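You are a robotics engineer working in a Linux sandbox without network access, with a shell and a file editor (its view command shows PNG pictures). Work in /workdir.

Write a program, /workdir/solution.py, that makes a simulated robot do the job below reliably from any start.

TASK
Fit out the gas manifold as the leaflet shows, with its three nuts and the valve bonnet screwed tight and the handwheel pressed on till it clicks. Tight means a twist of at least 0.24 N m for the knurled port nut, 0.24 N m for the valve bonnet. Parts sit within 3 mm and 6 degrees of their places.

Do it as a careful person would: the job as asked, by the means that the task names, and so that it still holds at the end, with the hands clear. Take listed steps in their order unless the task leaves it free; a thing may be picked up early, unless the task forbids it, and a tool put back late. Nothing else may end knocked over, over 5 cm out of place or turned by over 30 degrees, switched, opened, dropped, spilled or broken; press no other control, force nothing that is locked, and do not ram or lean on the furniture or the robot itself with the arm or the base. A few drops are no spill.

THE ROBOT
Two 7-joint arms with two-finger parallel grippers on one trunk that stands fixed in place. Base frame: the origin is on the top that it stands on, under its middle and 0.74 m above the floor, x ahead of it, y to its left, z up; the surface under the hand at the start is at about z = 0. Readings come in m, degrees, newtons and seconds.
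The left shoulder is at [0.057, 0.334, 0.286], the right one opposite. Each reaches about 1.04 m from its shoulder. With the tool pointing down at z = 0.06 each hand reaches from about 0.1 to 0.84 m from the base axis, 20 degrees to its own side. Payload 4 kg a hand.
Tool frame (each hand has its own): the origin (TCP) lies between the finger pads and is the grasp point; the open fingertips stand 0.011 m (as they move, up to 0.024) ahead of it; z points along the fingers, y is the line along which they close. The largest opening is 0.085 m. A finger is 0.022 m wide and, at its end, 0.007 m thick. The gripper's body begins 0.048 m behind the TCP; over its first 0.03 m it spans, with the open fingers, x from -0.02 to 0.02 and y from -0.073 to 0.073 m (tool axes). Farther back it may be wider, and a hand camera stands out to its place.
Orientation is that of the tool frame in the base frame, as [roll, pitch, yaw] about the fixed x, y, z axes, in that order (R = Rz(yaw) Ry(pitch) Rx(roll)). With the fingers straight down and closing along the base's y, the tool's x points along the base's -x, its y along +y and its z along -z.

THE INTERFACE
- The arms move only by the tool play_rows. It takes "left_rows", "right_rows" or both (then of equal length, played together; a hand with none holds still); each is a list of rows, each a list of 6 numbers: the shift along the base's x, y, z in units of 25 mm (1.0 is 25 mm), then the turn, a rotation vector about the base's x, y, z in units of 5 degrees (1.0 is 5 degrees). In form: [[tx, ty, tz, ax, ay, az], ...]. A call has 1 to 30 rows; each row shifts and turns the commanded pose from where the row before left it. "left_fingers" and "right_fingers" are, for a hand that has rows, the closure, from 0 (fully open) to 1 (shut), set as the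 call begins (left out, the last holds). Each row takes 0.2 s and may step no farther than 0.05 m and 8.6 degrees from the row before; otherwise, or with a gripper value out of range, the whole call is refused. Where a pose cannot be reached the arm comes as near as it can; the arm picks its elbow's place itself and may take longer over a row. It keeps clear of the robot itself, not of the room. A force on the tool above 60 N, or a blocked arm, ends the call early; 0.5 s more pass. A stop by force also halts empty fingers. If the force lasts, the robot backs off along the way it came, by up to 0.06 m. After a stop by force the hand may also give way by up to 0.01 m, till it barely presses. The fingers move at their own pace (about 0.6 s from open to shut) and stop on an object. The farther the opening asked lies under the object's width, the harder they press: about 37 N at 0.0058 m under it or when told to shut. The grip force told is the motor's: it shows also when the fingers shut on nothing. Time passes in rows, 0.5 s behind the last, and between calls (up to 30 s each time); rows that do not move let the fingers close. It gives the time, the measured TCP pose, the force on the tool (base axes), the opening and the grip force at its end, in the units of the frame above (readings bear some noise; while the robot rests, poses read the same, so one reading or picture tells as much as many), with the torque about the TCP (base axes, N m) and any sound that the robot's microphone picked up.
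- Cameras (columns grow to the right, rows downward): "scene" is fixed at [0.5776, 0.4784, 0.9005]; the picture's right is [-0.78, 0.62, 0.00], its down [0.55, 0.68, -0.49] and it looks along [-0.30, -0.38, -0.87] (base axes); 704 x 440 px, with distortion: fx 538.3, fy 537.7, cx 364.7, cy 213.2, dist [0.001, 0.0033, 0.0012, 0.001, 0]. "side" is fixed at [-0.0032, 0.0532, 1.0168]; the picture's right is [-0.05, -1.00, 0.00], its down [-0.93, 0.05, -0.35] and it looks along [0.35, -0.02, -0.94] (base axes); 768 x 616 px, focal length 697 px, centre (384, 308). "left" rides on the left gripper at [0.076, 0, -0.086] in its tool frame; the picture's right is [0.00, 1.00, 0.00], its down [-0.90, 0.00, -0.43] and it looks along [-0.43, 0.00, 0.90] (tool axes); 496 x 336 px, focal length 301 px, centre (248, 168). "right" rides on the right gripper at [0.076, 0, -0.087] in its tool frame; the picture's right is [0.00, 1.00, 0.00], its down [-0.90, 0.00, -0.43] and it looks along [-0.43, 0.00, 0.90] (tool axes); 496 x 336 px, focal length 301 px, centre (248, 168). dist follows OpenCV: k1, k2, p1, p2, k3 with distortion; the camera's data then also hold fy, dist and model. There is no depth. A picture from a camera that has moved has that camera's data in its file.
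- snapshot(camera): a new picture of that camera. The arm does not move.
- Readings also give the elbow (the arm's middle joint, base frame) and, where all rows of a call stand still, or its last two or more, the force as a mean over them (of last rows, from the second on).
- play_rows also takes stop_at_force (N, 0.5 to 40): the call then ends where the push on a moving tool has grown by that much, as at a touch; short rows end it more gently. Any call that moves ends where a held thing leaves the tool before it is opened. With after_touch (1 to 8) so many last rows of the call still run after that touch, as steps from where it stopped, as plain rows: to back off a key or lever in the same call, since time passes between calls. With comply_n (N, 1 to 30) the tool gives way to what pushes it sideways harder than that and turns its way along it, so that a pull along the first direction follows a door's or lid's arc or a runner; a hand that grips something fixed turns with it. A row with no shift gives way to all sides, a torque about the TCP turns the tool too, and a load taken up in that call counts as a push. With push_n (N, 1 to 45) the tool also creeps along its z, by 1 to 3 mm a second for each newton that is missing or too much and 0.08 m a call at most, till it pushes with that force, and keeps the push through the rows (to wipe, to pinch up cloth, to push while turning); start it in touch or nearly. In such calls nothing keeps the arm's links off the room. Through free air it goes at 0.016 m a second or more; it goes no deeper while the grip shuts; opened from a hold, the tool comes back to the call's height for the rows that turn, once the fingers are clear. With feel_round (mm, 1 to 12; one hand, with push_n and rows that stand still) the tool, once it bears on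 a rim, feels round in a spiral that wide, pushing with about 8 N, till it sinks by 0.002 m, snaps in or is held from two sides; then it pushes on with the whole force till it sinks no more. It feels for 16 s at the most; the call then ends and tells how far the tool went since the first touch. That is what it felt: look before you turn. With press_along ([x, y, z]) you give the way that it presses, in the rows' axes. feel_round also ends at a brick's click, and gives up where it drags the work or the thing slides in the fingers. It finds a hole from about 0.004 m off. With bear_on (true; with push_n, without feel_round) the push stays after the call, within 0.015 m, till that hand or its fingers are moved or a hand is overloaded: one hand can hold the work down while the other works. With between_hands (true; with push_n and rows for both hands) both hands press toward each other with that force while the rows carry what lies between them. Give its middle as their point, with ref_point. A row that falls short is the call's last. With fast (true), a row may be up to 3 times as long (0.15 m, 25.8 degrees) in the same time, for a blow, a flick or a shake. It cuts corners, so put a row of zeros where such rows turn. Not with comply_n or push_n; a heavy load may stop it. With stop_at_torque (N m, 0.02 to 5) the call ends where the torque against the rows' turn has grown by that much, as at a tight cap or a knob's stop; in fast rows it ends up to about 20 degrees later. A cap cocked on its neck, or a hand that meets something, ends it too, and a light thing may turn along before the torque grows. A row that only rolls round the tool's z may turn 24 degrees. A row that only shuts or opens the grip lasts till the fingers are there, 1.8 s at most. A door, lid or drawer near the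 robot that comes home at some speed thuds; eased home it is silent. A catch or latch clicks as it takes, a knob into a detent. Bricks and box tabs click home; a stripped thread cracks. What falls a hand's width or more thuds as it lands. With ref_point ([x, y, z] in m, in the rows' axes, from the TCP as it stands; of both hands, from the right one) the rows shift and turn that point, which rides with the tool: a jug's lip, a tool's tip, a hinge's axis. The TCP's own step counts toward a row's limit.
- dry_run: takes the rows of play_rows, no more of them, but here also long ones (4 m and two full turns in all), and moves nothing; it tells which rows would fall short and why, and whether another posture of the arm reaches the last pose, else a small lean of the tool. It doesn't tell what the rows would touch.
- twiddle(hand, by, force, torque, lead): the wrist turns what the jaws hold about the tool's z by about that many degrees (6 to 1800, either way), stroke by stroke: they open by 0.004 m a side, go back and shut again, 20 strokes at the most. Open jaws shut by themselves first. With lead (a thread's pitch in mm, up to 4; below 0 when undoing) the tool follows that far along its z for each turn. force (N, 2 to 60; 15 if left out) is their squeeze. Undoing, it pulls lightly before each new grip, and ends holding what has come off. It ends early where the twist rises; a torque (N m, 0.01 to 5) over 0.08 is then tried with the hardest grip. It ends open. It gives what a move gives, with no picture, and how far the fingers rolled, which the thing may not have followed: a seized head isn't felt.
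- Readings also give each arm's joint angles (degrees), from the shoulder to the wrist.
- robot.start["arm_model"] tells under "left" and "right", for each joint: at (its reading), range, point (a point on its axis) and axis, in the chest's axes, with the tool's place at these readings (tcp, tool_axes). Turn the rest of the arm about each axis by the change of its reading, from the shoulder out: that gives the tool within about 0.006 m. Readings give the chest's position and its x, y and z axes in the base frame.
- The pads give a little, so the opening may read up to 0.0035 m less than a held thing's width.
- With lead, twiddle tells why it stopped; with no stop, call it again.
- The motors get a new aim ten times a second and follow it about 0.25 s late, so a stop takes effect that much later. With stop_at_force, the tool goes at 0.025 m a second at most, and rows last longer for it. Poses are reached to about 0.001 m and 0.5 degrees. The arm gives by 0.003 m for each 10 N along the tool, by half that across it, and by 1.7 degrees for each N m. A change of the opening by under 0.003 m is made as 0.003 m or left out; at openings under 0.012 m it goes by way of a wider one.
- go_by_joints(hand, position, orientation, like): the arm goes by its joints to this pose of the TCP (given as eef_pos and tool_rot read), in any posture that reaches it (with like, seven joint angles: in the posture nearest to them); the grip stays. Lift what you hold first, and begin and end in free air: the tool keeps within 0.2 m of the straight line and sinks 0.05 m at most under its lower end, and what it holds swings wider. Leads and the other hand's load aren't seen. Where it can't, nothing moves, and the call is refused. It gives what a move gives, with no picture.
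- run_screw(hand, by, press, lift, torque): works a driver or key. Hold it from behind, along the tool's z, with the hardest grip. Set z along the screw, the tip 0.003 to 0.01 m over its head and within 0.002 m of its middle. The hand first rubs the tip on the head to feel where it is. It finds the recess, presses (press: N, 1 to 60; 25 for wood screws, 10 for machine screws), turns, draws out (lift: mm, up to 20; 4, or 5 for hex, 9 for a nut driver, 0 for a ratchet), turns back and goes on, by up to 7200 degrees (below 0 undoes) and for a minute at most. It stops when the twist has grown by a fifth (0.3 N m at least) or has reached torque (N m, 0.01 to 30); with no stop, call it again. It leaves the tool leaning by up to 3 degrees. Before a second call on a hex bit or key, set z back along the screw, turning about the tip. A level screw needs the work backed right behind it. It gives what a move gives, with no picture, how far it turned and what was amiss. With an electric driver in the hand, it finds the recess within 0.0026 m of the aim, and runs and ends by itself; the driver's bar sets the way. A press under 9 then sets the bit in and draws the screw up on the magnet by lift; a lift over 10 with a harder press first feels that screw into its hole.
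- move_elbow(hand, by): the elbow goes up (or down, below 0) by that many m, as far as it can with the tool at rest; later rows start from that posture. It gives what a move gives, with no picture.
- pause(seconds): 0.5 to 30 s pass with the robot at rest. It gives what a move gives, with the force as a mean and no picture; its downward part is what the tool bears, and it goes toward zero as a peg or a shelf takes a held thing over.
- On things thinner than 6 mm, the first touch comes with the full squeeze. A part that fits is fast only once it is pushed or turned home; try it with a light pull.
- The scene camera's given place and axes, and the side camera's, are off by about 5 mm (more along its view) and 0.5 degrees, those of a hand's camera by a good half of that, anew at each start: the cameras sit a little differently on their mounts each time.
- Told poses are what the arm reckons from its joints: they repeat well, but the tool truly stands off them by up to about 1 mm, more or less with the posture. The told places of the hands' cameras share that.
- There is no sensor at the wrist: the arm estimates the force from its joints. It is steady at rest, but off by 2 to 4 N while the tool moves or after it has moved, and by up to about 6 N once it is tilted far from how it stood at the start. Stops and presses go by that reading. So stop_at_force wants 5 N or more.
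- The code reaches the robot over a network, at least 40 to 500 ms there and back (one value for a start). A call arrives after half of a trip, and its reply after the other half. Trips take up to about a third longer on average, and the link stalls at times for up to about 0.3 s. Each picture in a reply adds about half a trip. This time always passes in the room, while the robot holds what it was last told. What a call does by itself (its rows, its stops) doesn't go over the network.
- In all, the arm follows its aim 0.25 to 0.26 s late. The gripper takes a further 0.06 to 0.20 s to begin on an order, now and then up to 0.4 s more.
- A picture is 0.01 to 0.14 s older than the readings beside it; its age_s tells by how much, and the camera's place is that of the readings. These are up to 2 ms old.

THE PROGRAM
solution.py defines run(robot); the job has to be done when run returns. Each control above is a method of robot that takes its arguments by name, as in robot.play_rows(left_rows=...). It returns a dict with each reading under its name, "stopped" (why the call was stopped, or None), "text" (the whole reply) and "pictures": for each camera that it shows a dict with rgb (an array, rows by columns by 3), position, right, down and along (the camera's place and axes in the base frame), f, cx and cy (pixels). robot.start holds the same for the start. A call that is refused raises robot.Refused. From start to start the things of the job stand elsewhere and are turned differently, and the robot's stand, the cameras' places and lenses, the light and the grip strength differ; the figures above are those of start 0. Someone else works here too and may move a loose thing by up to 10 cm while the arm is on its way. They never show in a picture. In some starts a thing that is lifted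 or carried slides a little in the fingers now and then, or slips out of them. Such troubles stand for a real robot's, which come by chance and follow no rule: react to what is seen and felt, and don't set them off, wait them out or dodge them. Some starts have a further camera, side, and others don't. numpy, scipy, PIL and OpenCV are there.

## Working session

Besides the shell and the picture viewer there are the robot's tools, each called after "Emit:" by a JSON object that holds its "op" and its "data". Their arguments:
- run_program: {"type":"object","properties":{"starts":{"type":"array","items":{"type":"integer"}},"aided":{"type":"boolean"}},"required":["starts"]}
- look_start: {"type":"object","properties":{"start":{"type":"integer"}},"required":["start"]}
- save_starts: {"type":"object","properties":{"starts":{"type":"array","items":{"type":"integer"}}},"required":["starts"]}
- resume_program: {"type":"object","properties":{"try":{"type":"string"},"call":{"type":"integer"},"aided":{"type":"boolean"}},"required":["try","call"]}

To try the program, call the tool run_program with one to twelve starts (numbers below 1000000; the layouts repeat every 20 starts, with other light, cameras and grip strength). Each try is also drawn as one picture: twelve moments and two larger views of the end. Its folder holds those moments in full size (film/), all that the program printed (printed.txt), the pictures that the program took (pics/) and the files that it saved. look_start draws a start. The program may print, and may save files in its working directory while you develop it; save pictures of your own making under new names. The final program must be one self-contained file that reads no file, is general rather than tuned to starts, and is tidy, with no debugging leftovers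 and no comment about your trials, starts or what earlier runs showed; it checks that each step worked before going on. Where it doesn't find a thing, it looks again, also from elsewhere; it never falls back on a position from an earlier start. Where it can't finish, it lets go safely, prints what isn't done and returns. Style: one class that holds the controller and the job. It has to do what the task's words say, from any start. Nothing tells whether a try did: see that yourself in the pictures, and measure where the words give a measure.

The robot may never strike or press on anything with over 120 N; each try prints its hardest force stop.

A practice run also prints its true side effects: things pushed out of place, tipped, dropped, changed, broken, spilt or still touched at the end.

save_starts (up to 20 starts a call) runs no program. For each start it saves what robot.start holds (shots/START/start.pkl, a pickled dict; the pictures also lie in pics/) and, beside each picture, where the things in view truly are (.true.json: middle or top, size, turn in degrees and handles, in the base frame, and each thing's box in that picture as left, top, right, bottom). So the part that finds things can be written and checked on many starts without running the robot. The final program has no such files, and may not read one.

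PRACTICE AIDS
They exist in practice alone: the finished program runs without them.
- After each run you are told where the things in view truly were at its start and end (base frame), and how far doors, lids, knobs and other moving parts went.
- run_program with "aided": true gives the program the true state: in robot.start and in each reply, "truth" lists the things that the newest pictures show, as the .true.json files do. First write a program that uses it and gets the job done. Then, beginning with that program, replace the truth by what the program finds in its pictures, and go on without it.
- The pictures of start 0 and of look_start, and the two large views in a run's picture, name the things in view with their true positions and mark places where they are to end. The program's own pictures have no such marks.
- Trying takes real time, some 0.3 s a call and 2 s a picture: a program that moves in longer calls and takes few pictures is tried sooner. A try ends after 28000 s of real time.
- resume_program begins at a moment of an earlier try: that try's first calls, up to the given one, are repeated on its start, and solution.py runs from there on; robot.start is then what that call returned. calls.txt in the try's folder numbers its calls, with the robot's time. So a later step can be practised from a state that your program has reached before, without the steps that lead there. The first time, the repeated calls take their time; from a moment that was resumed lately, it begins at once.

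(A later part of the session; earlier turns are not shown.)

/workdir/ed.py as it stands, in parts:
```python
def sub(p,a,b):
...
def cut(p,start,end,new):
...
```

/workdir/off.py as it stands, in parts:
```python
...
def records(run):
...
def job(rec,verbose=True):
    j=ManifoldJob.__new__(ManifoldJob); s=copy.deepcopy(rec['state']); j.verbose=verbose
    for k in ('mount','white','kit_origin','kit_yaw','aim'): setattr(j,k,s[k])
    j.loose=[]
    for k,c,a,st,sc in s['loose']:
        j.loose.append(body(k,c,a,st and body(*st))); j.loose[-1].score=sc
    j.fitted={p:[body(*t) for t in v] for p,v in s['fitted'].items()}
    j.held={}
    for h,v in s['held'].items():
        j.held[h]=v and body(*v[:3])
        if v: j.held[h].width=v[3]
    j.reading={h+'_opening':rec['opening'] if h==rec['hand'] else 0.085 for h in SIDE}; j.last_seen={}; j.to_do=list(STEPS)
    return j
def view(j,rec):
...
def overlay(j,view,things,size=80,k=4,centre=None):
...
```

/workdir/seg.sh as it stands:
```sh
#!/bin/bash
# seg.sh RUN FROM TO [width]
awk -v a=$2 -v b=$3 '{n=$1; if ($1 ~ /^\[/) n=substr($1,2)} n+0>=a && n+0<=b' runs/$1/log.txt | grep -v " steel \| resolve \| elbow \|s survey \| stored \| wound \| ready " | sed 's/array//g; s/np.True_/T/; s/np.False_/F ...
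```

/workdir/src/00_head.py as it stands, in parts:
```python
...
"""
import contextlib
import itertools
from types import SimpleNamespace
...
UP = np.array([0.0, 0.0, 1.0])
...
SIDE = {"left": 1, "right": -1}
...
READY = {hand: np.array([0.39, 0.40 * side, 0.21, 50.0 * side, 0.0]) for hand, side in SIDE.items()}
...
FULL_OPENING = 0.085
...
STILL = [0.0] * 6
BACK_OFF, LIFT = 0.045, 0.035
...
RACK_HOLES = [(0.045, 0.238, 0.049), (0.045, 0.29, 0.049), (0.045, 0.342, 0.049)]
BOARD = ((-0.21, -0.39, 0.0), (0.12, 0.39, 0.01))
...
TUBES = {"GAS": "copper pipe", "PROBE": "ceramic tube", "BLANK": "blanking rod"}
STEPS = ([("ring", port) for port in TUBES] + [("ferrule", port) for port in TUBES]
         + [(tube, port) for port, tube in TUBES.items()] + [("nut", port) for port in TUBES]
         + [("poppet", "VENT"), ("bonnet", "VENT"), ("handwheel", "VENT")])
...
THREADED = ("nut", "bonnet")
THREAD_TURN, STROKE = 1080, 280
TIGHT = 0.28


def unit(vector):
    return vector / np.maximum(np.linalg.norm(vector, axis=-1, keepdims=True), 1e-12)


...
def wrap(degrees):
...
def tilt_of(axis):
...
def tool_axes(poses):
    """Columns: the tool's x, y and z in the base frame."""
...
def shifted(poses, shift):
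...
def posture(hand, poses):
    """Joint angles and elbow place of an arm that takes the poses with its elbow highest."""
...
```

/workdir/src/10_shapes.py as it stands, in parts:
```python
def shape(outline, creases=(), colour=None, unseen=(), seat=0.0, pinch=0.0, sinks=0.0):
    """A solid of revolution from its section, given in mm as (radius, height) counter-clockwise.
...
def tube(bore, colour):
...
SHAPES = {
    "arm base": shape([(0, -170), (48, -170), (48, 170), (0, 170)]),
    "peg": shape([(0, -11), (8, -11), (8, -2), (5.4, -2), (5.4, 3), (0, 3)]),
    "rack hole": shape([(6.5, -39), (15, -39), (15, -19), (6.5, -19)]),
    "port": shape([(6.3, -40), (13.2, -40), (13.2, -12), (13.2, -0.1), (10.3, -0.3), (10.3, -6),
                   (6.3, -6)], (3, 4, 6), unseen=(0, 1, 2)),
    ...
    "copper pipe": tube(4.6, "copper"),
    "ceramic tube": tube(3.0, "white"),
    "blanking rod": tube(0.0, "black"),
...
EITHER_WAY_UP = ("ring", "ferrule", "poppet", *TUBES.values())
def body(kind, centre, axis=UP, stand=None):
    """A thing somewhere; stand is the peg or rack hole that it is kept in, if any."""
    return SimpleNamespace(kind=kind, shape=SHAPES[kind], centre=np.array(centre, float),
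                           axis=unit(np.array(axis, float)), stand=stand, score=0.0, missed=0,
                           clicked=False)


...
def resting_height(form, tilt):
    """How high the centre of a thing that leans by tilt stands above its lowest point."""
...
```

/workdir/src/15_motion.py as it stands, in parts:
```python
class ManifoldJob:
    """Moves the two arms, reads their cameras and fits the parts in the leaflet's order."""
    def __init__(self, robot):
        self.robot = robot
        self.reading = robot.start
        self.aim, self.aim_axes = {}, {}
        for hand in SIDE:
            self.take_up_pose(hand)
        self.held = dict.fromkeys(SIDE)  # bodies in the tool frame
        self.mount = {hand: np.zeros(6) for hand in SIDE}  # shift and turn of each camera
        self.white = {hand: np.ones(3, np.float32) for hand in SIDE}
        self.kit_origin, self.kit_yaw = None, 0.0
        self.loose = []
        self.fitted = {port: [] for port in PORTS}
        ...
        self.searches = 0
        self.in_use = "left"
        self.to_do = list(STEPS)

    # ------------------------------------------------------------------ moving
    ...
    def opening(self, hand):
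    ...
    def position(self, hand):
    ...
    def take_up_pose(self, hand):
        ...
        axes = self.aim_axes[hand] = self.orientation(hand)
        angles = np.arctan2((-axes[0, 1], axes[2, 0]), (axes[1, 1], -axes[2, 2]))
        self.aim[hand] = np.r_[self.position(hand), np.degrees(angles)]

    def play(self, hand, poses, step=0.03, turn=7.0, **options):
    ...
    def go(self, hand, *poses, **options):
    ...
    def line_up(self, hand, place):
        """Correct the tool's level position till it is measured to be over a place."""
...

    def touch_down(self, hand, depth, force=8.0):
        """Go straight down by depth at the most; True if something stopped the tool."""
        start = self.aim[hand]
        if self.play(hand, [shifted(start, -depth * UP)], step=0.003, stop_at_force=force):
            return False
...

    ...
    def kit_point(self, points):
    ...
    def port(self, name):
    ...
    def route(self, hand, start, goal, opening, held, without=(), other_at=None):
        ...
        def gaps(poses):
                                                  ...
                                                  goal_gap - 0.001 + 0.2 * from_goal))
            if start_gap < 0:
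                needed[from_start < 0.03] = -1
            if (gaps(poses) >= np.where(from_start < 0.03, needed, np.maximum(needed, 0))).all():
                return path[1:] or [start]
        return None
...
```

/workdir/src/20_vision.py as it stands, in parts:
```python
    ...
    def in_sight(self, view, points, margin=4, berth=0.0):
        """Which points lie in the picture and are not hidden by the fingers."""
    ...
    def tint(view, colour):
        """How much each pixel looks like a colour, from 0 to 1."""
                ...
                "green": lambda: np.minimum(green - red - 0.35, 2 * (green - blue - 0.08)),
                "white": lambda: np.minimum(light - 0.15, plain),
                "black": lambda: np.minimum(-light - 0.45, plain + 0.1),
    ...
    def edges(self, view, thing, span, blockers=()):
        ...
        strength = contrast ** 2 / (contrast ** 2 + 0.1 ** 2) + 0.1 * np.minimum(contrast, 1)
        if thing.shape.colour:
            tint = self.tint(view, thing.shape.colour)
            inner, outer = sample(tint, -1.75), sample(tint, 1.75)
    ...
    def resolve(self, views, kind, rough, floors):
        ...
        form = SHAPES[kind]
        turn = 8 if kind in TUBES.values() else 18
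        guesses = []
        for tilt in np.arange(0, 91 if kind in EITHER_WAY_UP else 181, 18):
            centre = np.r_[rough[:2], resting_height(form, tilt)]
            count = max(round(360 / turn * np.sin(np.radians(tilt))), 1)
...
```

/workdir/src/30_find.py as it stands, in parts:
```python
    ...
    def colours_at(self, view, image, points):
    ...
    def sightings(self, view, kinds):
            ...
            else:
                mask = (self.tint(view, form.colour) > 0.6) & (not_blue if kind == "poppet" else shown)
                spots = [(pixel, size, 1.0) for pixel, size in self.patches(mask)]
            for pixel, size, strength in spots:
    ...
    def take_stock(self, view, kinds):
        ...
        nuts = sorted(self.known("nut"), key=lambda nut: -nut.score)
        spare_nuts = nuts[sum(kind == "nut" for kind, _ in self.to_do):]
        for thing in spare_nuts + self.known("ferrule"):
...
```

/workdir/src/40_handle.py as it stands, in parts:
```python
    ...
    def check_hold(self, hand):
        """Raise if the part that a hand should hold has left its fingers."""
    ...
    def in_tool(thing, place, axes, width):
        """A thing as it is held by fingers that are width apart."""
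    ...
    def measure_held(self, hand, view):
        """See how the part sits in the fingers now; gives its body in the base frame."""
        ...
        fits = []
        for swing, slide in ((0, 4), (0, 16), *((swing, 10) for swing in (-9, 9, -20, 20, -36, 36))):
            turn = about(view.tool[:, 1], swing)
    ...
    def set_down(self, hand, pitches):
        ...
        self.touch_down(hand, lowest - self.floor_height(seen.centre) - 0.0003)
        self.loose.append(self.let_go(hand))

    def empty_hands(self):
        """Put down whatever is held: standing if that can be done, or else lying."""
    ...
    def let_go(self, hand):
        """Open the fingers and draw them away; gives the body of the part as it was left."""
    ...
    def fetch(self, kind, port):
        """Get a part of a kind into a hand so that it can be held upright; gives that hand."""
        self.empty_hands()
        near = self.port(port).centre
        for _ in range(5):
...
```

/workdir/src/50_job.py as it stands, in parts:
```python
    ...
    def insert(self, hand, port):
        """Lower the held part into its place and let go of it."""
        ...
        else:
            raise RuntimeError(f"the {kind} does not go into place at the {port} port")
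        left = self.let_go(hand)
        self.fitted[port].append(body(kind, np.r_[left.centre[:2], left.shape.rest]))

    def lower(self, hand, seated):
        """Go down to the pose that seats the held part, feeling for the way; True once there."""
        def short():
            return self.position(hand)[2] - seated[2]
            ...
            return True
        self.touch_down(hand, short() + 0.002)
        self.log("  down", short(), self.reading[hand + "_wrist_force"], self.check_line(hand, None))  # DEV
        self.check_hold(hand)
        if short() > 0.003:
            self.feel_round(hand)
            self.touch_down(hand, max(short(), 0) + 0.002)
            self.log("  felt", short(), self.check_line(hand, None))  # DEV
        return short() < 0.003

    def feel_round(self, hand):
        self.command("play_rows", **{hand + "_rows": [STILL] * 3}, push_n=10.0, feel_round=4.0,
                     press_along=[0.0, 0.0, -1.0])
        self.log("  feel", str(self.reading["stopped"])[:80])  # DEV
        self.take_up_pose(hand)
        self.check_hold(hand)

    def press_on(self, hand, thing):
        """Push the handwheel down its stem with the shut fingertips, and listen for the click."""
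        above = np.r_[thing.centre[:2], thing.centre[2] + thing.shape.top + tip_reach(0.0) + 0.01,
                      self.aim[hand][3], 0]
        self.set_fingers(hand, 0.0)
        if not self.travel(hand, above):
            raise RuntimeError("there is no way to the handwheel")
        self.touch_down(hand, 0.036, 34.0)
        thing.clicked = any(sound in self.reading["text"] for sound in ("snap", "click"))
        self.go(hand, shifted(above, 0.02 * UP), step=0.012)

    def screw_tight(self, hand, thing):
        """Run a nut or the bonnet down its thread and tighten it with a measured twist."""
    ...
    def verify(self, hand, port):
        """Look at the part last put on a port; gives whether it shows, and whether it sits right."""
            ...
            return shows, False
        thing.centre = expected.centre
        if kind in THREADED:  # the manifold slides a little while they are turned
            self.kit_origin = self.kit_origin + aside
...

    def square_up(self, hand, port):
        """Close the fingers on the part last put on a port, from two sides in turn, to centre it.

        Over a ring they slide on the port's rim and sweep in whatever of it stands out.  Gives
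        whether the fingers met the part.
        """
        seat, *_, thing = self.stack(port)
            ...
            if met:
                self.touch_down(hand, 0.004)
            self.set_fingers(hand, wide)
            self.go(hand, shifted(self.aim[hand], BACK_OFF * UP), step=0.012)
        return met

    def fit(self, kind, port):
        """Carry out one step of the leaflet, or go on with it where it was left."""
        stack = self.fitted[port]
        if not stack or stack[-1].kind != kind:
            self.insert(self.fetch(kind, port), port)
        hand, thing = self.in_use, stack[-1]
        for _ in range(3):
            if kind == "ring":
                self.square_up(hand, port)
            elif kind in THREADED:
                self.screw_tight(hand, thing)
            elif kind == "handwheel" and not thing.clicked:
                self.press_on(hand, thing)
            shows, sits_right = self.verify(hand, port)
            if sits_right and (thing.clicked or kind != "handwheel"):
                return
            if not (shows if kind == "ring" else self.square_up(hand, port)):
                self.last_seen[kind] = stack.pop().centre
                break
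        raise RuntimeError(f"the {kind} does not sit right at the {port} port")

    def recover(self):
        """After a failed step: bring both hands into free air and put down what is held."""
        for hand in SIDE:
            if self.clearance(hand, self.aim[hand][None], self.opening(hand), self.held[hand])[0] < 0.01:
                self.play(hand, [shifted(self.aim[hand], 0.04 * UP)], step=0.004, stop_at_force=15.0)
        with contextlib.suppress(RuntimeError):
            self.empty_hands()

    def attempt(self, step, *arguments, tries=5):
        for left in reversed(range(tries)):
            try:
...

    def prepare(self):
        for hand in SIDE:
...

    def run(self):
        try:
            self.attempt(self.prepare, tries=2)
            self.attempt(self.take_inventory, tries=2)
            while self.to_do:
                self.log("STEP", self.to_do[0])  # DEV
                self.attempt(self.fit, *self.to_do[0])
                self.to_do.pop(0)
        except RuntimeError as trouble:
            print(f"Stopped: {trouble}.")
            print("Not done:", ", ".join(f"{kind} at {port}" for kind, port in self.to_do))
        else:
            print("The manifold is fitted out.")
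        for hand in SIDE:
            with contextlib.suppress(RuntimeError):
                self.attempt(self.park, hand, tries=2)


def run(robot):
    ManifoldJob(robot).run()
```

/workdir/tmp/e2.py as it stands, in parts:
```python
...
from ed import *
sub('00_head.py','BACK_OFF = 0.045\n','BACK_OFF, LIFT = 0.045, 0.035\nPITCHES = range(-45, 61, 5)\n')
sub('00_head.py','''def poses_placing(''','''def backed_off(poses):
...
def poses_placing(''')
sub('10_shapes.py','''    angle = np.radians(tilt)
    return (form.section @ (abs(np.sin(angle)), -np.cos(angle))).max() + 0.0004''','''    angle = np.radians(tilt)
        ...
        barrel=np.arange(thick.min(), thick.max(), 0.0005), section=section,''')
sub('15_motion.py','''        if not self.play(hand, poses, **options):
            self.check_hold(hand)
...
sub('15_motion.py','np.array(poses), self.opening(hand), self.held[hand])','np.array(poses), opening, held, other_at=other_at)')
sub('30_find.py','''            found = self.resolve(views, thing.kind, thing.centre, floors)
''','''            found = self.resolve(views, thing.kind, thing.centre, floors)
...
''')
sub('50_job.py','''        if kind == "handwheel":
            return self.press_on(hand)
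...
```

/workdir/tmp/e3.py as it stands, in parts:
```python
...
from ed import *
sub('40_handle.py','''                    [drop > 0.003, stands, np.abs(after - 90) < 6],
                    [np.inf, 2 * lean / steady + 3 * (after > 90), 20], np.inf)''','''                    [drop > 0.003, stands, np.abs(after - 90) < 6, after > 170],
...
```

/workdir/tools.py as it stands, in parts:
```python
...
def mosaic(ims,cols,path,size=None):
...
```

View /workdir/tmp/a.png

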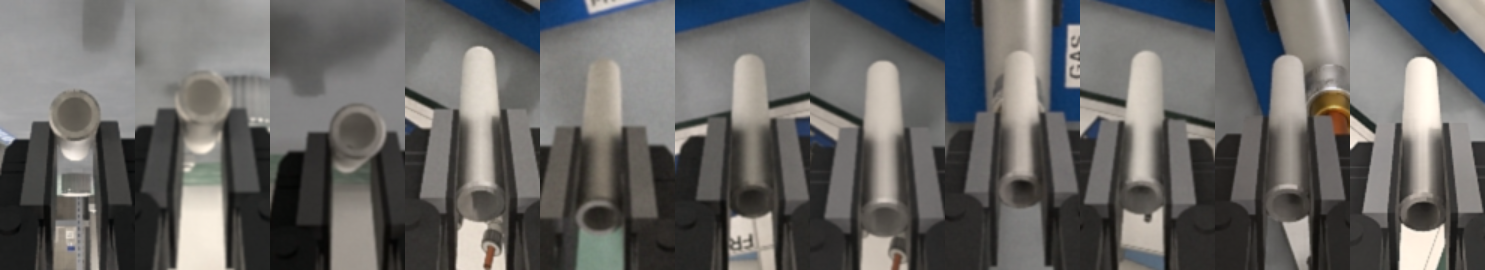

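```bash
cd /workdir && cat > t17.py <<'E'
from off import *
D=[]
for run in sorted(glob.glob('runs/021_start*')):
    R=records(run[5:])
    for i,r in enumerate(R):
        h=r['state']['held'][r['hand']]
        if h and h[0]=='ceramic tube': D.append((run[5:],i,r))
ims=[]
for colour in ('white',None):
  for bore in (3.0,3.5,3.8,4.1,4.4):
    SHAPES['ceramic tube']=tube(bore,colour); out=[]
    for run,i,r in D:
        j=job(r,False); v=view(j,r); j.check_hold=lambda h:None
        f=j.measure_held(r['hand'],v); out.append(f.score)
        if bore==3.8 and colour is None:
            t=[t for t in r['truth'] if 'ceramic' in t['name']][0]
            print(run,i+1,j.held[r['hand']].centre*1000,j.held[r['hand']].axis,'was',r['state']['held'][r['hand']][1]*1000,'true',((t['centre']-v.tcp)@v.tool*1000).round(1),t['tilt']); ims.append(overlay(j,v,[f],140,2))
    print(colour,bore,np.round(out,2))
mosaic(ims,6,'tmp/a.png')
E
python t17.py | sed 's/  */ /g'
```

```text
white 3.0 [0.43 0. 0. 0. 0. 0.36 0.4 0.25 0.33 0.43 0.48]
white 3.5 [0.43 0. 0. 0. 0. 0.34 0.4 0.28 0.34 0.44 0.48]
white 3.8 [0.41 0.26 0. 0. 0. 0.34 0.41 0.28 0.35 0.44 0.47]
white 4.1 [0.42 0.25 0. 0. 0. 0.34 0.42 0.27 0.32 0.44 0.46]
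white 4.4 [0.43 0. 0. 0. 0. 0.36 0.42 0.27 0.35 0.45 0.47]
None 3.0 [0.74 0.51 0.47 0.45 0.54 0.64 0.66 0.6 0.56 0.72 0.8 ]
None 3.5 [0.74 0.58 0.54 0.52 0.54 0.6 0.65 0.62 0.56 0.74 0.82]
021_start21 89 [ 0.3501 -0.0122 35.0525] [-0.0033 -0.0034 -1. ] was [-0.0078 0. 35.8791] true [ 0.8 1. 35.7] 0
021_start22 79 [-0.1692 -0.3622 37.4358] [-0.021 0.0002 -0.9998] was [-0.4062 0. 36.9537] true [ 0.8 -1. 36.4] 0
021_start22 80 [-0.2138 -0.0199 36.6606] [-0.042 0.0012 -0.9991] was [-0.4062 0. 36.9546] true [ 2. 0.2 36.4] 3
021_start22 81 [-0.3048 -0.4028 35.502 ] [-0.0297 0.0011 -0.9996] was [-0.4062 -0. 36.9555] true [ 3. -1.4 35.2] 3
021_start22 82 [-0.5547 0.1931 35.5772] [ 0.0089 -0.0033 -1. ] was [-0.4062 -0. 36.9565] true [ 1.4 -0.1 34.4] 2
021_start24 85 [ 0.4171 0.1829 36.4755] [-0.0173 0.0004 -0.9999] was [ 0.0803 0. 36.7822] true [ 0.8 -0.1 36.2] 0
021_start25 85 [ 0.8408 0.006 35.3388] [-0.0109 0.0084 -0.9999] was [ 0.3206 0. 36.3399] true [ 1.7 -0.1 36.5] 0
021_start27 73 [ 0.4747 0.6102 37.9939] [-0.0026 -0.0045 -1. ] was [ 0.177 0. 36.1773] true [ 1.2 0.4 38.3] 0
021_start28 81 [ 0.77 0.025 37.1865] [-0.041 0.0016 -0.9992] was [-0.1636 0. 36.4571] true [ 3.1 -0.2 36.3] 0
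021_start33 86 [ 0.2252 -0.2725 35.5543] [-0.0038 -0.0013 -1. ] was [-0.3512 0. 36.5526] true [ 0.5 -0.6 35.9] 0
021_start37 85 [ 0.4923 -0.187 37.3186] [-0.0129 0.0039 -0.9999] was [ 0.3297 0. 37.042 ] true [ 0.4 -0.4 36.6] 1
None 3.8 [0.71 0.61 0.55 0.54 0.52 0.62 0.62 0.62 0.57 0.73 0.79]
None 4.1 [0.73 0.58 0.59 0.58 0.49 0.62 0.6 0.59 0.6 0.72 0.77]
None 4.4 [0.74 0.54 0.47 0.46 0.49 0.62 0.63 0.59 0.58 0.73 0.78]
```

View /workdir/tmp/a.png

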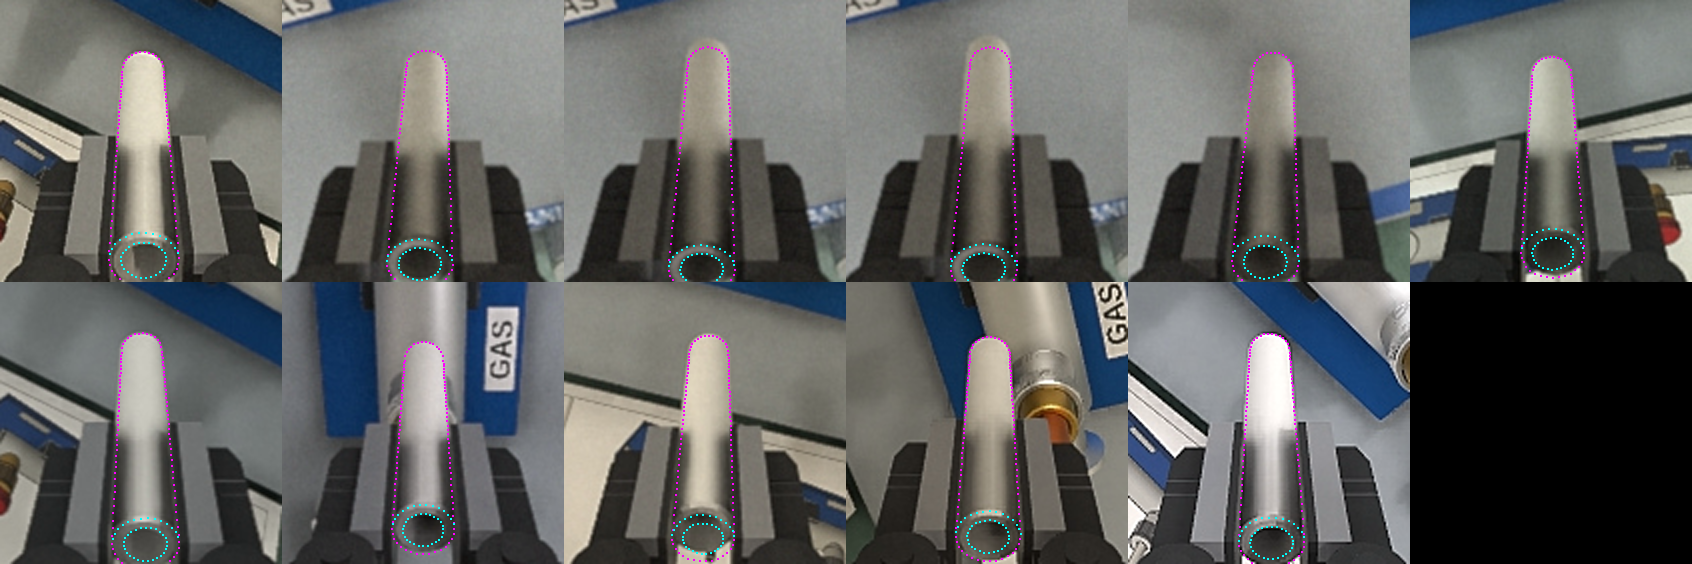

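```bash
cd /workdir && grep -h "joint 4" runs/021*/log.txt | sed 's/.*degrees//' ; ./seg.sh 021_start27 560 600 200 | head -12; python - <<'E'
from off import *
for h,p in (('left',[.2421,.4223,.0738,-120.2,-2.4]),('right',[.1757,-.2043,.0911,89.84,-7.65])): print(posture(h,np.array(p))[0])
E
```

```text
)'] [-19.9, 24.2, -22.4, 145.1, 51.8, 32.1, -166.8]
'] [-37.5, 29.4, -45.6, 145.0, 60.5, 41.4, -175.2]
)'] [-9.7, 46.0, -86.2, 145.0, 55.7, 53.9, 95.2]
)'] [-9.6, 45.8, -86.4, 144.9, 55.8, 53.9, 98.0]
564 p107 1044s inspect: nothing at poppet [ .3344 -.4188 .0234]
571 p110 1052s inspected poppet [ .3686 -.3704 .0235] .0001 [ . -. 1.] .6844 | TRUE [.369, -.37, .024] tilt 0 err [-.4 -.4 -.5]
571 p110 1052s grasp right [ .3686 -.3704 .0526 140. . ] .0001 .5554
574 p111 1057s  last look [-. .0002 -. ] .6889 [-. -.0003 -. ]
577 p111 1062s  gripped .0139 [-.0001 .0002 .0003]
578 p111 1064s  lifted [.0002 . .0294] | TRUE held [ .0004 -.0006 .0293] tilt 1
580 p112 1066s  held [ .0001 -.0001 .0268] [-.0132 .0003 -.9999] was [.0002 . .0294] [.47, .47, .46, .31, .51, .23, .16, .23] | TRUE held [-.0002 -.0006 .0296] tilt 1
580 p112 1066s  guide vent [-.0008 .0002 . ] .5848
581 p112 1069s  above [ .0003 -.0001 -.001 ] | TRUE [.415, -.24, .112] tilt 1 yaw 82.0
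   [582 play_rows] row 8 (right hand): force
582 p112 1072s  play short right [ .4144 -.2409 .1213 165.1 -.7575] [ .4143 -.2407 .1248] True [] [23.7, 23.1, 12.8, 116.7, -7.5, 41.6, -21.1]
582 p112 1072s  down .0024 [-.4, -.2, 2.6] | TRUE [.414, -.24, .096] tilt 1 yaw 82.0
[-28.7578  18.0298   0.     146.2936  -4.0562  17.7749 -27.1568]
[ 36.1474   8.5457   0.     156.5936 -31.0761  11.9951 -96.0324]
```

```bash
cd /workdir && python - <<'E'
from ed import *
sub('15_motion.py','''        angles = np.arctan2((-axes[0, 1], axes[2, 0]), (axes[1, 1], -axes[2, 2]))
        self.aim[hand] = np.r_[self.position(hand), np.degrees(angles)]
''','''        heading, pitch = np.degrees(np.arctan2((-axes[0, 1], axes[2, 0]), (axes[1, 1], -axes[2, 2])))
        before = self.aim[hand][3]
        self.aim[hand] = np.r_[self.position(hand), before + wrap(heading - before), pitch]
''')
sub('15_motion.py','''        self.aim, self.aim_axes = {}, {}
''','''        self.aim, self.aim_axes = dict(READY), {}
''')
sub('15_motion.py','''        self.to_do = list(STEPS)
''','''        self.failures = collections.Counter()
''')
sub('00_head.py','import contextlib\n','import collections\nimport contextlib\n')
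sub('00_head.py','TIGHT = 0.28\n','''TIGHT = 0.28
# Sideways steps, along the tool's x and y, at which a tube is tried on its ferrule.
HOPS = 0.0013 * np.array([(-1, 0), (1, 0), (0, 1), (0, -1), (-2, 0), (2, 0),
                          (-1.2, 1), (-1.2, -1), (1.2, 1), (1.2, -1)])
TRIES = 7
''')
sub('15_motion.py','''            if start_gap < 0:
                needed[from_start < 0.03] = -1
            if (gaps(poses) >= np.where(from_start < 0.03, needed, np.maximum(needed, 0))).all():
''','''            leaving = (from_start < 0.03) & (np.abs(poses[:, 3:] - start[3:]).max(axis=1) < 12)
            if (gaps(poses) >= np.where(leaving, -1 if start_gap < 0 else needed,
                                        np.maximum(needed, 0))).all():
''')
sub('15_motion.py','''    def touch_down(self, hand, depth, force=8.0):''','''    def touch_down(self, hand, depth, force=8.0, step=0.003):''')
sub('15_motion.py','''-depth * UP)], step=0.003, stop''','''-depth * UP)], step=step, stop''')
sub('10_shapes.py','tube(3.0, "white")','tube(4.0, "white")')
sub('10_shapes.py','''    "rack hole":''','''    "bare spot": shape([(0, -40), (6, -40), (6, -39), (0, -39)]),
    "rack hole":''')
sub('10_shapes.py','''stand is the peg or rack hole that it is kept in, if any."""''','''stand is the peg, rack hole or spot where it is kept upright, if any."""''')
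sub('10_shapes.py','clicked=False)','clicked=False, checked=False)')
sub('20_vision.py','        if thing.shape.colour:\n','        if thing.shape.colour not in (None, "white"):  # white in shade is like the board\n')
sub('20_vision.py','''"white": lambda: np.minimum(light - 0.15, plain),''','''"white": lambda: np.minimum(grey - cv2.medianBlur(
                    (40 * grey).astype(np.uint8), 71) / 40 - 0.1, plain),''')
sub('20_vision.py','''        turn = 8 if kind in TUBES.values() else 18
        guesses = []
        for tilt in np.arange(0, 91 if kind in EITHER_WAY_UP else 181, 18):
''','''        turn, tilts = 18, range(0, 91 if kind in EITHER_WAY_UP else 181, 18)
        if kind in TUBES.values():
            turn, tilts = 6, (0, 80, 90)
        guesses = []
        for tilt in tilts:
''')
sub('30_find.py','''                mask = (self.tint(view, form.colour) > 0.6) & (not_blue if kind == "poppet" else shown)
''','''                ground = {"blue": not_blue, "white": not_blue}.get(form.colour, shown)
                mask = (self.tint(view, form.colour) > 0.6) & ground
''')
sub('30_find.py','for kind, _ in self.to_do):]','for kind, _ in self.to_do()):]')
sub('40_handle.py','for swing in (-9, 9, -20, 20, -36, 36))','for swing in (-4, 4, -10, 10, -20, 20, -36, 36))')
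sub('40_handle.py','''        self.loose.append(self.let_go(hand))
''','''        left = self.let_go(hand)
        if left.kind in TUBES.values() and tilt_of(left.axis) < 5:
            place = np.r_[left.centre[:2], BOARD[1][2] + resting_height(left.shape, 0)]
            left = body(left.kind, place, stand=body("bare spot", place))
        self.loose.append(left)
''')
sub('50_job.py','''            raise RuntimeError(f"the {kind} does not go into place at the {port} port")
''','''            self.stack(port)[-1].checked = False
            raise RuntimeError(f"the {kind} does not go into place at the {port} port")
''')
sub('50_job.py','''        if short() > 0.003:
            self.feel_round(hand)
''','''        if short() > 0.003:
            if kind in TUBES.values() and short() > 0.03 and not self.hop_round(hand):
                return False
            if short() < 0.03:
                self.feel_round(hand)
''')
cut('50_job.py','        self.touch_down(hand, short() + 0.002)\n','    def feel_round(','''        self.touch_down(hand, short() + 0.002)
        self.log("  down", short(), self.reading[hand + "_wrist_force"], self.check_line(hand, None))  # DEV
        if kind in TUBES.values() and short() > 0.03:
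            if not self.hop_round(hand):
                return False
            self.touch_down(hand, short() + 0.002)
        self.check_hold(hand)
        if short() > 0.003:
            self.feel_round(hand)
            self.touch_down(hand, max(short(), 0) + 0.002)
            self.log("  felt", short(), self.check_line(hand, None))  # DEV
        return short() < 0.003

    def hop_round(self, hand):
        """Try a tube at places round about, lifting it between them: rubbing would tip the ferrule."""
        clear = shifted(self.aim[hand], 0.004 * UP)
        for hop in HOPS @ tool_axes(np.r_[clear[:4], 0])[:, :2].T:
            self.go(hand, np.r_[self.aim[hand][:2], clear[2:]], shifted(clear, hop))
            self.line_up(hand, clear[:3] + hop)
            stopped = self.touch_down(hand, 0.012, 6.0, 0.0015)
            self.log("  hop", hop, stopped, self.position(hand) - clear[:3], self.check_line(hand, None))  # DEV
            if self.position(hand)[2] < clear[2] - 0.0085:
                return True
        return False

''')
sub('50_job.py','push_n=10.0, feel_round=4.0','push_n=10.0, feel_round=3.0')
sub('50_job.py','''        thing.centre = expected.centre
        if kind in THREADED''','''        thing.centre = expected.centre
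        if kind in THREADED''')
sub('50_job.py','''    def square_up(self, hand, port):''','''    def square_up(self, hand, port, take_off=False):''')
sub('50_job.py','''        Over a ring they slide on the port's rim and sweep in whatever of it stands out.  Gives
        whether the fingers met the part.
''','''        Over a ring they slide on the port's rim and sweep in whatever of it stands out.  With
        take_off they lift the part off the port instead.  Gives whether they met it.
''')
sub('50_job.py','''            if met:
                self.touch_down(hand, 0.004)
''','''            if met and take_off:
                self.held[hand] = self.in_tool(thing, self.position(hand), tool_axes(pose), self.opening(hand))
                self.go(hand, shifted(self.aim[hand], BACK_OFF * UP), step=0.003, stop_at_force=8.0)
                break
            if met:
                self.touch_down(hand, 0.004)
''')
cut('50_job.py','    def fit(','    def recover(','''    def fit(self, kind, port):
        """Carry out one step of the leaflet, or go on with it where it was left."""
        stack = self.fitted[port]
        self.empty_hands()
        if not stack or stack[-1].kind != kind:
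            self.insert(self.fetch(kind, port), port)
        hand, thing = self.in_use, stack[-1]
        for last in (False, False, True):
            if kind == "ring":
                self.square_up(hand, port)
            elif kind in THREADED:
                self.screw_tight(hand, thing)
            elif kind == "handwheel" and not thing.clicked:
                self.press_on(hand, thing)
            there, sits_right = self.verify(hand, port)
            thing.checked = sits_right and (thing.clicked or kind != "handwheel")
            if thing.checked:
                return
            take_off = last and not (sits_right or thing.clicked or kind in (*THREADED, "ring"))
            if kind != "ring":
                there = self.square_up(hand, port, take_off)
            if take_off or not there:
                self.last_seen[kind] = stack.pop().centre
                break
        raise RuntimeError(f"the {kind} does not sit right at the {port} port")

    def to_do(self):
        return [(kind, port) for kind, port in STEPS
                if not any(thing.kind == kind and thing.checked for thing in self.fitted[port])]

''')
sub('40_handle.py','''        self.empty_hands()
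        near = self.port(port).centre''','''        near = self.port(port).centre''')
cut('50_job.py','    def attempt(','    def prepare(','''    def attempt(self, action, *arguments):
        """Try something once; True if it worked.  Raises only when it has failed many times."""
        try:
            action(*arguments)
        except RuntimeError as trouble:
            self.log("TROUBLE", trouble)  # DEV
            self.recover()
            self.failures[action.__name__, arguments] += 1
            if self.failures[action.__name__, arguments] >= TRIES:
                raise
            return False
        return True

''')
cut('50_job.py','    def run(self):','\n\ndef run(robot)','''    def run(self):
        try:
            for action in (self.prepare, self.take_inventory):
                while not self.attempt(action):
                    continue
            while self.to_do():
                self.log("STEP", self.to_do()[0])  # DEV
                self.attempt(self.fit, *self.to_do()[0])
        except RuntimeError as trouble:
            print(f"Stopped: {trouble}.")
            print("Not done:", ", ".join(f"{kind} at {port}" for kind, port in self.to_do()))
        else:
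            print("The manifold is fitted out.")
        for hand in SIDE:
            if not self.attempt(self.park, hand):
                self.attempt(self.park, hand)
''')
sub('off.py','j.to_do=list(STEPS)','j.searches=0')
E
cat x3.py
cat > t18.py <<'E'
from off import *
for run in sorted(glob.glob('runs/02[01]_start*')):
    R=records(run[5:]); L=[l for l in open(run+'/log.txt') if ' stored ' in l][:6]; p=int(L[0].split()[1][1:])
    j=job(R[p-1],False); views=[view(j,r) for r in R[p-2:p]]; out=[]
    for place in j.kit_point(RACK_HOLES):
        pts=place+np.linspace(-0.01,0.03,9)[:,None]*UP
        out.append([np.concatenate([j.colours_at(v,j.tint(v,c),pts)[j.in_sight(v,pts)] for v in views]+[[0.]]).mean().round(2) for c in('copper','white','black')])
    print(run[5:],np.array(out).tolist())
E
python t18.py
```

```text
_inventory = ManifoldJob.take_inventory
def _short(self):
    _inventory(self)
    self.to_do = [("poppet", "VENT"), ("bonnet", "VENT"), ("handwheel", "VENT"), ("nut", "BLANK"), ("nut", "PROBE"), ("nut", "GAS")]
ManifoldJob.take_inventory = _short
020_start21 [[0.53, 0.0, 0.23], [0.0, 0.0, 0.51], [0.0, 0.9, 0.0]]
020_start22 [[0.84, 0.0, 0.0], [0.0, 0.0, 0.56], [0.0, 0.91, 0.0]]
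020_start23 [[0.74, 0.0, 0.0], [0.0, 0.0, 0.49], [0.0, 0.93, 0.0]]
020_start24 [[0.69, 0.0, 0.0], [0.0, 0.0, 0.51], [0.0, 0.92, 0.0]]
020_start26 [[0.62, 0.0, 0.17], [0.0, 0.0, 0.61], [0.0, 0.89, 0.0]]
020_start27 [[0.75, 0.0, 0.0], [0.0, 0.0, 0.52], [0.0, 0.75, 0.09]]
020_start31 [[0.74, 0.0, 0.0], [0.0, 0.0, 0.57], [0.0, 0.89, 0.0]]
020_start37 [[0.74, 0.0, 0.0], [0.0, 0.0, 0.55], [0.0, 0.91, 0.0]]
020_start38 [[0.58, 0.0, 0.23], [0.0, 0.0, 0.51], [0.0, 0.89, 0.0]]
020_start39 [[0.78, 0.0, 0.0], [0.0, 0.0, 0.51], [0.0, 0.91, 0.0]]
021_start21 [[0.51, 0.0, 0.23], [0.0, 0.0, 0.51], [0.0, 0.91, 0.0]]
021_start22 [[0.88, 0.0, 0.0], [0.0, 0.0, 0.58], [0.0, 0.91, 0.0]]
021_start24 [[0.71, 0.0, 0.0], [0.0, 0.0, 0.52], [0.0, 0.92, 0.0]]
021_start25 [[0.75, 0.0, 0.0], [0.0, 0.0, 0.55], [0.0, 0.89, 0.0]]
021_start27 [[0.81, 0.0, 0.0], [0.0, 0.0, 0.52], [0.0, 0.76, 0.09]]
021_start28 [[0.62, 0.0, 0.21], [0.0, 0.0, 0.51], [0.0, 0.91, 0.0]]
021_start33 [[0.56, 0.0, 0.16], [0.0, 0.0, 0.52], [0.0, 0.93, 0.0]]
021_start37 [[0.78, 0.0, 0.0], [0.0, 0.0, 0.55], [0.0, 0.91, 0.0]]
```

```bash
cd /workdir && cat > x4.py <<'E'

# fault injection: the fingers drop what they carry
_plain_command = ManifoldJob.command
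_DROPS = {}
def _dropping(self, control, **k):
    if not _DROPS:
        _DROPS['rng'] = np.random.default_rng(int(abs(sum(self.robot.start['left_joint angles'])) * 1000 + self.robot.start['pictures']['left']['rgb'].sum() % 1000))
        kinds = ['ring', 'ferrule', 'copper pipe', 'ceramic tube', 'blanking rod', 'nut', 'poppet', 'bonnet', 'handwheel']
        _DROPS['todo'] = list(_DROPS['rng'].choice(kinds, 4, replace=False)); self.log('WILL DROP', _DROPS['todo'])
    for hand in SIDE:
        held, rows = self.held[hand], k.get(hand + '_rows')
        if control == 'play_rows' and held is not None and rows and held.kind in _DROPS['todo'] and len(k) == 1 and np.abs(rows).max() > 0.2:
            if _DROPS['rng'].random() < 0.4:
                _DROPS['todo'].remove(held.kind); n = _DROPS['rng'].integers(1, len(rows) + 1)
                _plain_command(self, control, **{hand + '_rows': rows[:n]})
                for w in (0.008, -0.006):
                    r = _plain_command(self, control, **{hand + '_rows': [STILL] * 3, hand + '_fingers': float(1 - (held.width + w) / FULL_OPENING)})
                self.log('INJECT drop', held.kind, self.position(hand))
                self.reading = dict(r, stopped='the held thing left the tool'); return self.reading
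    return _plain_command(self, control, **k)
ManifoldJob.command = _dropping
E
python build.py x4.py
```

```text
1819 lines
```

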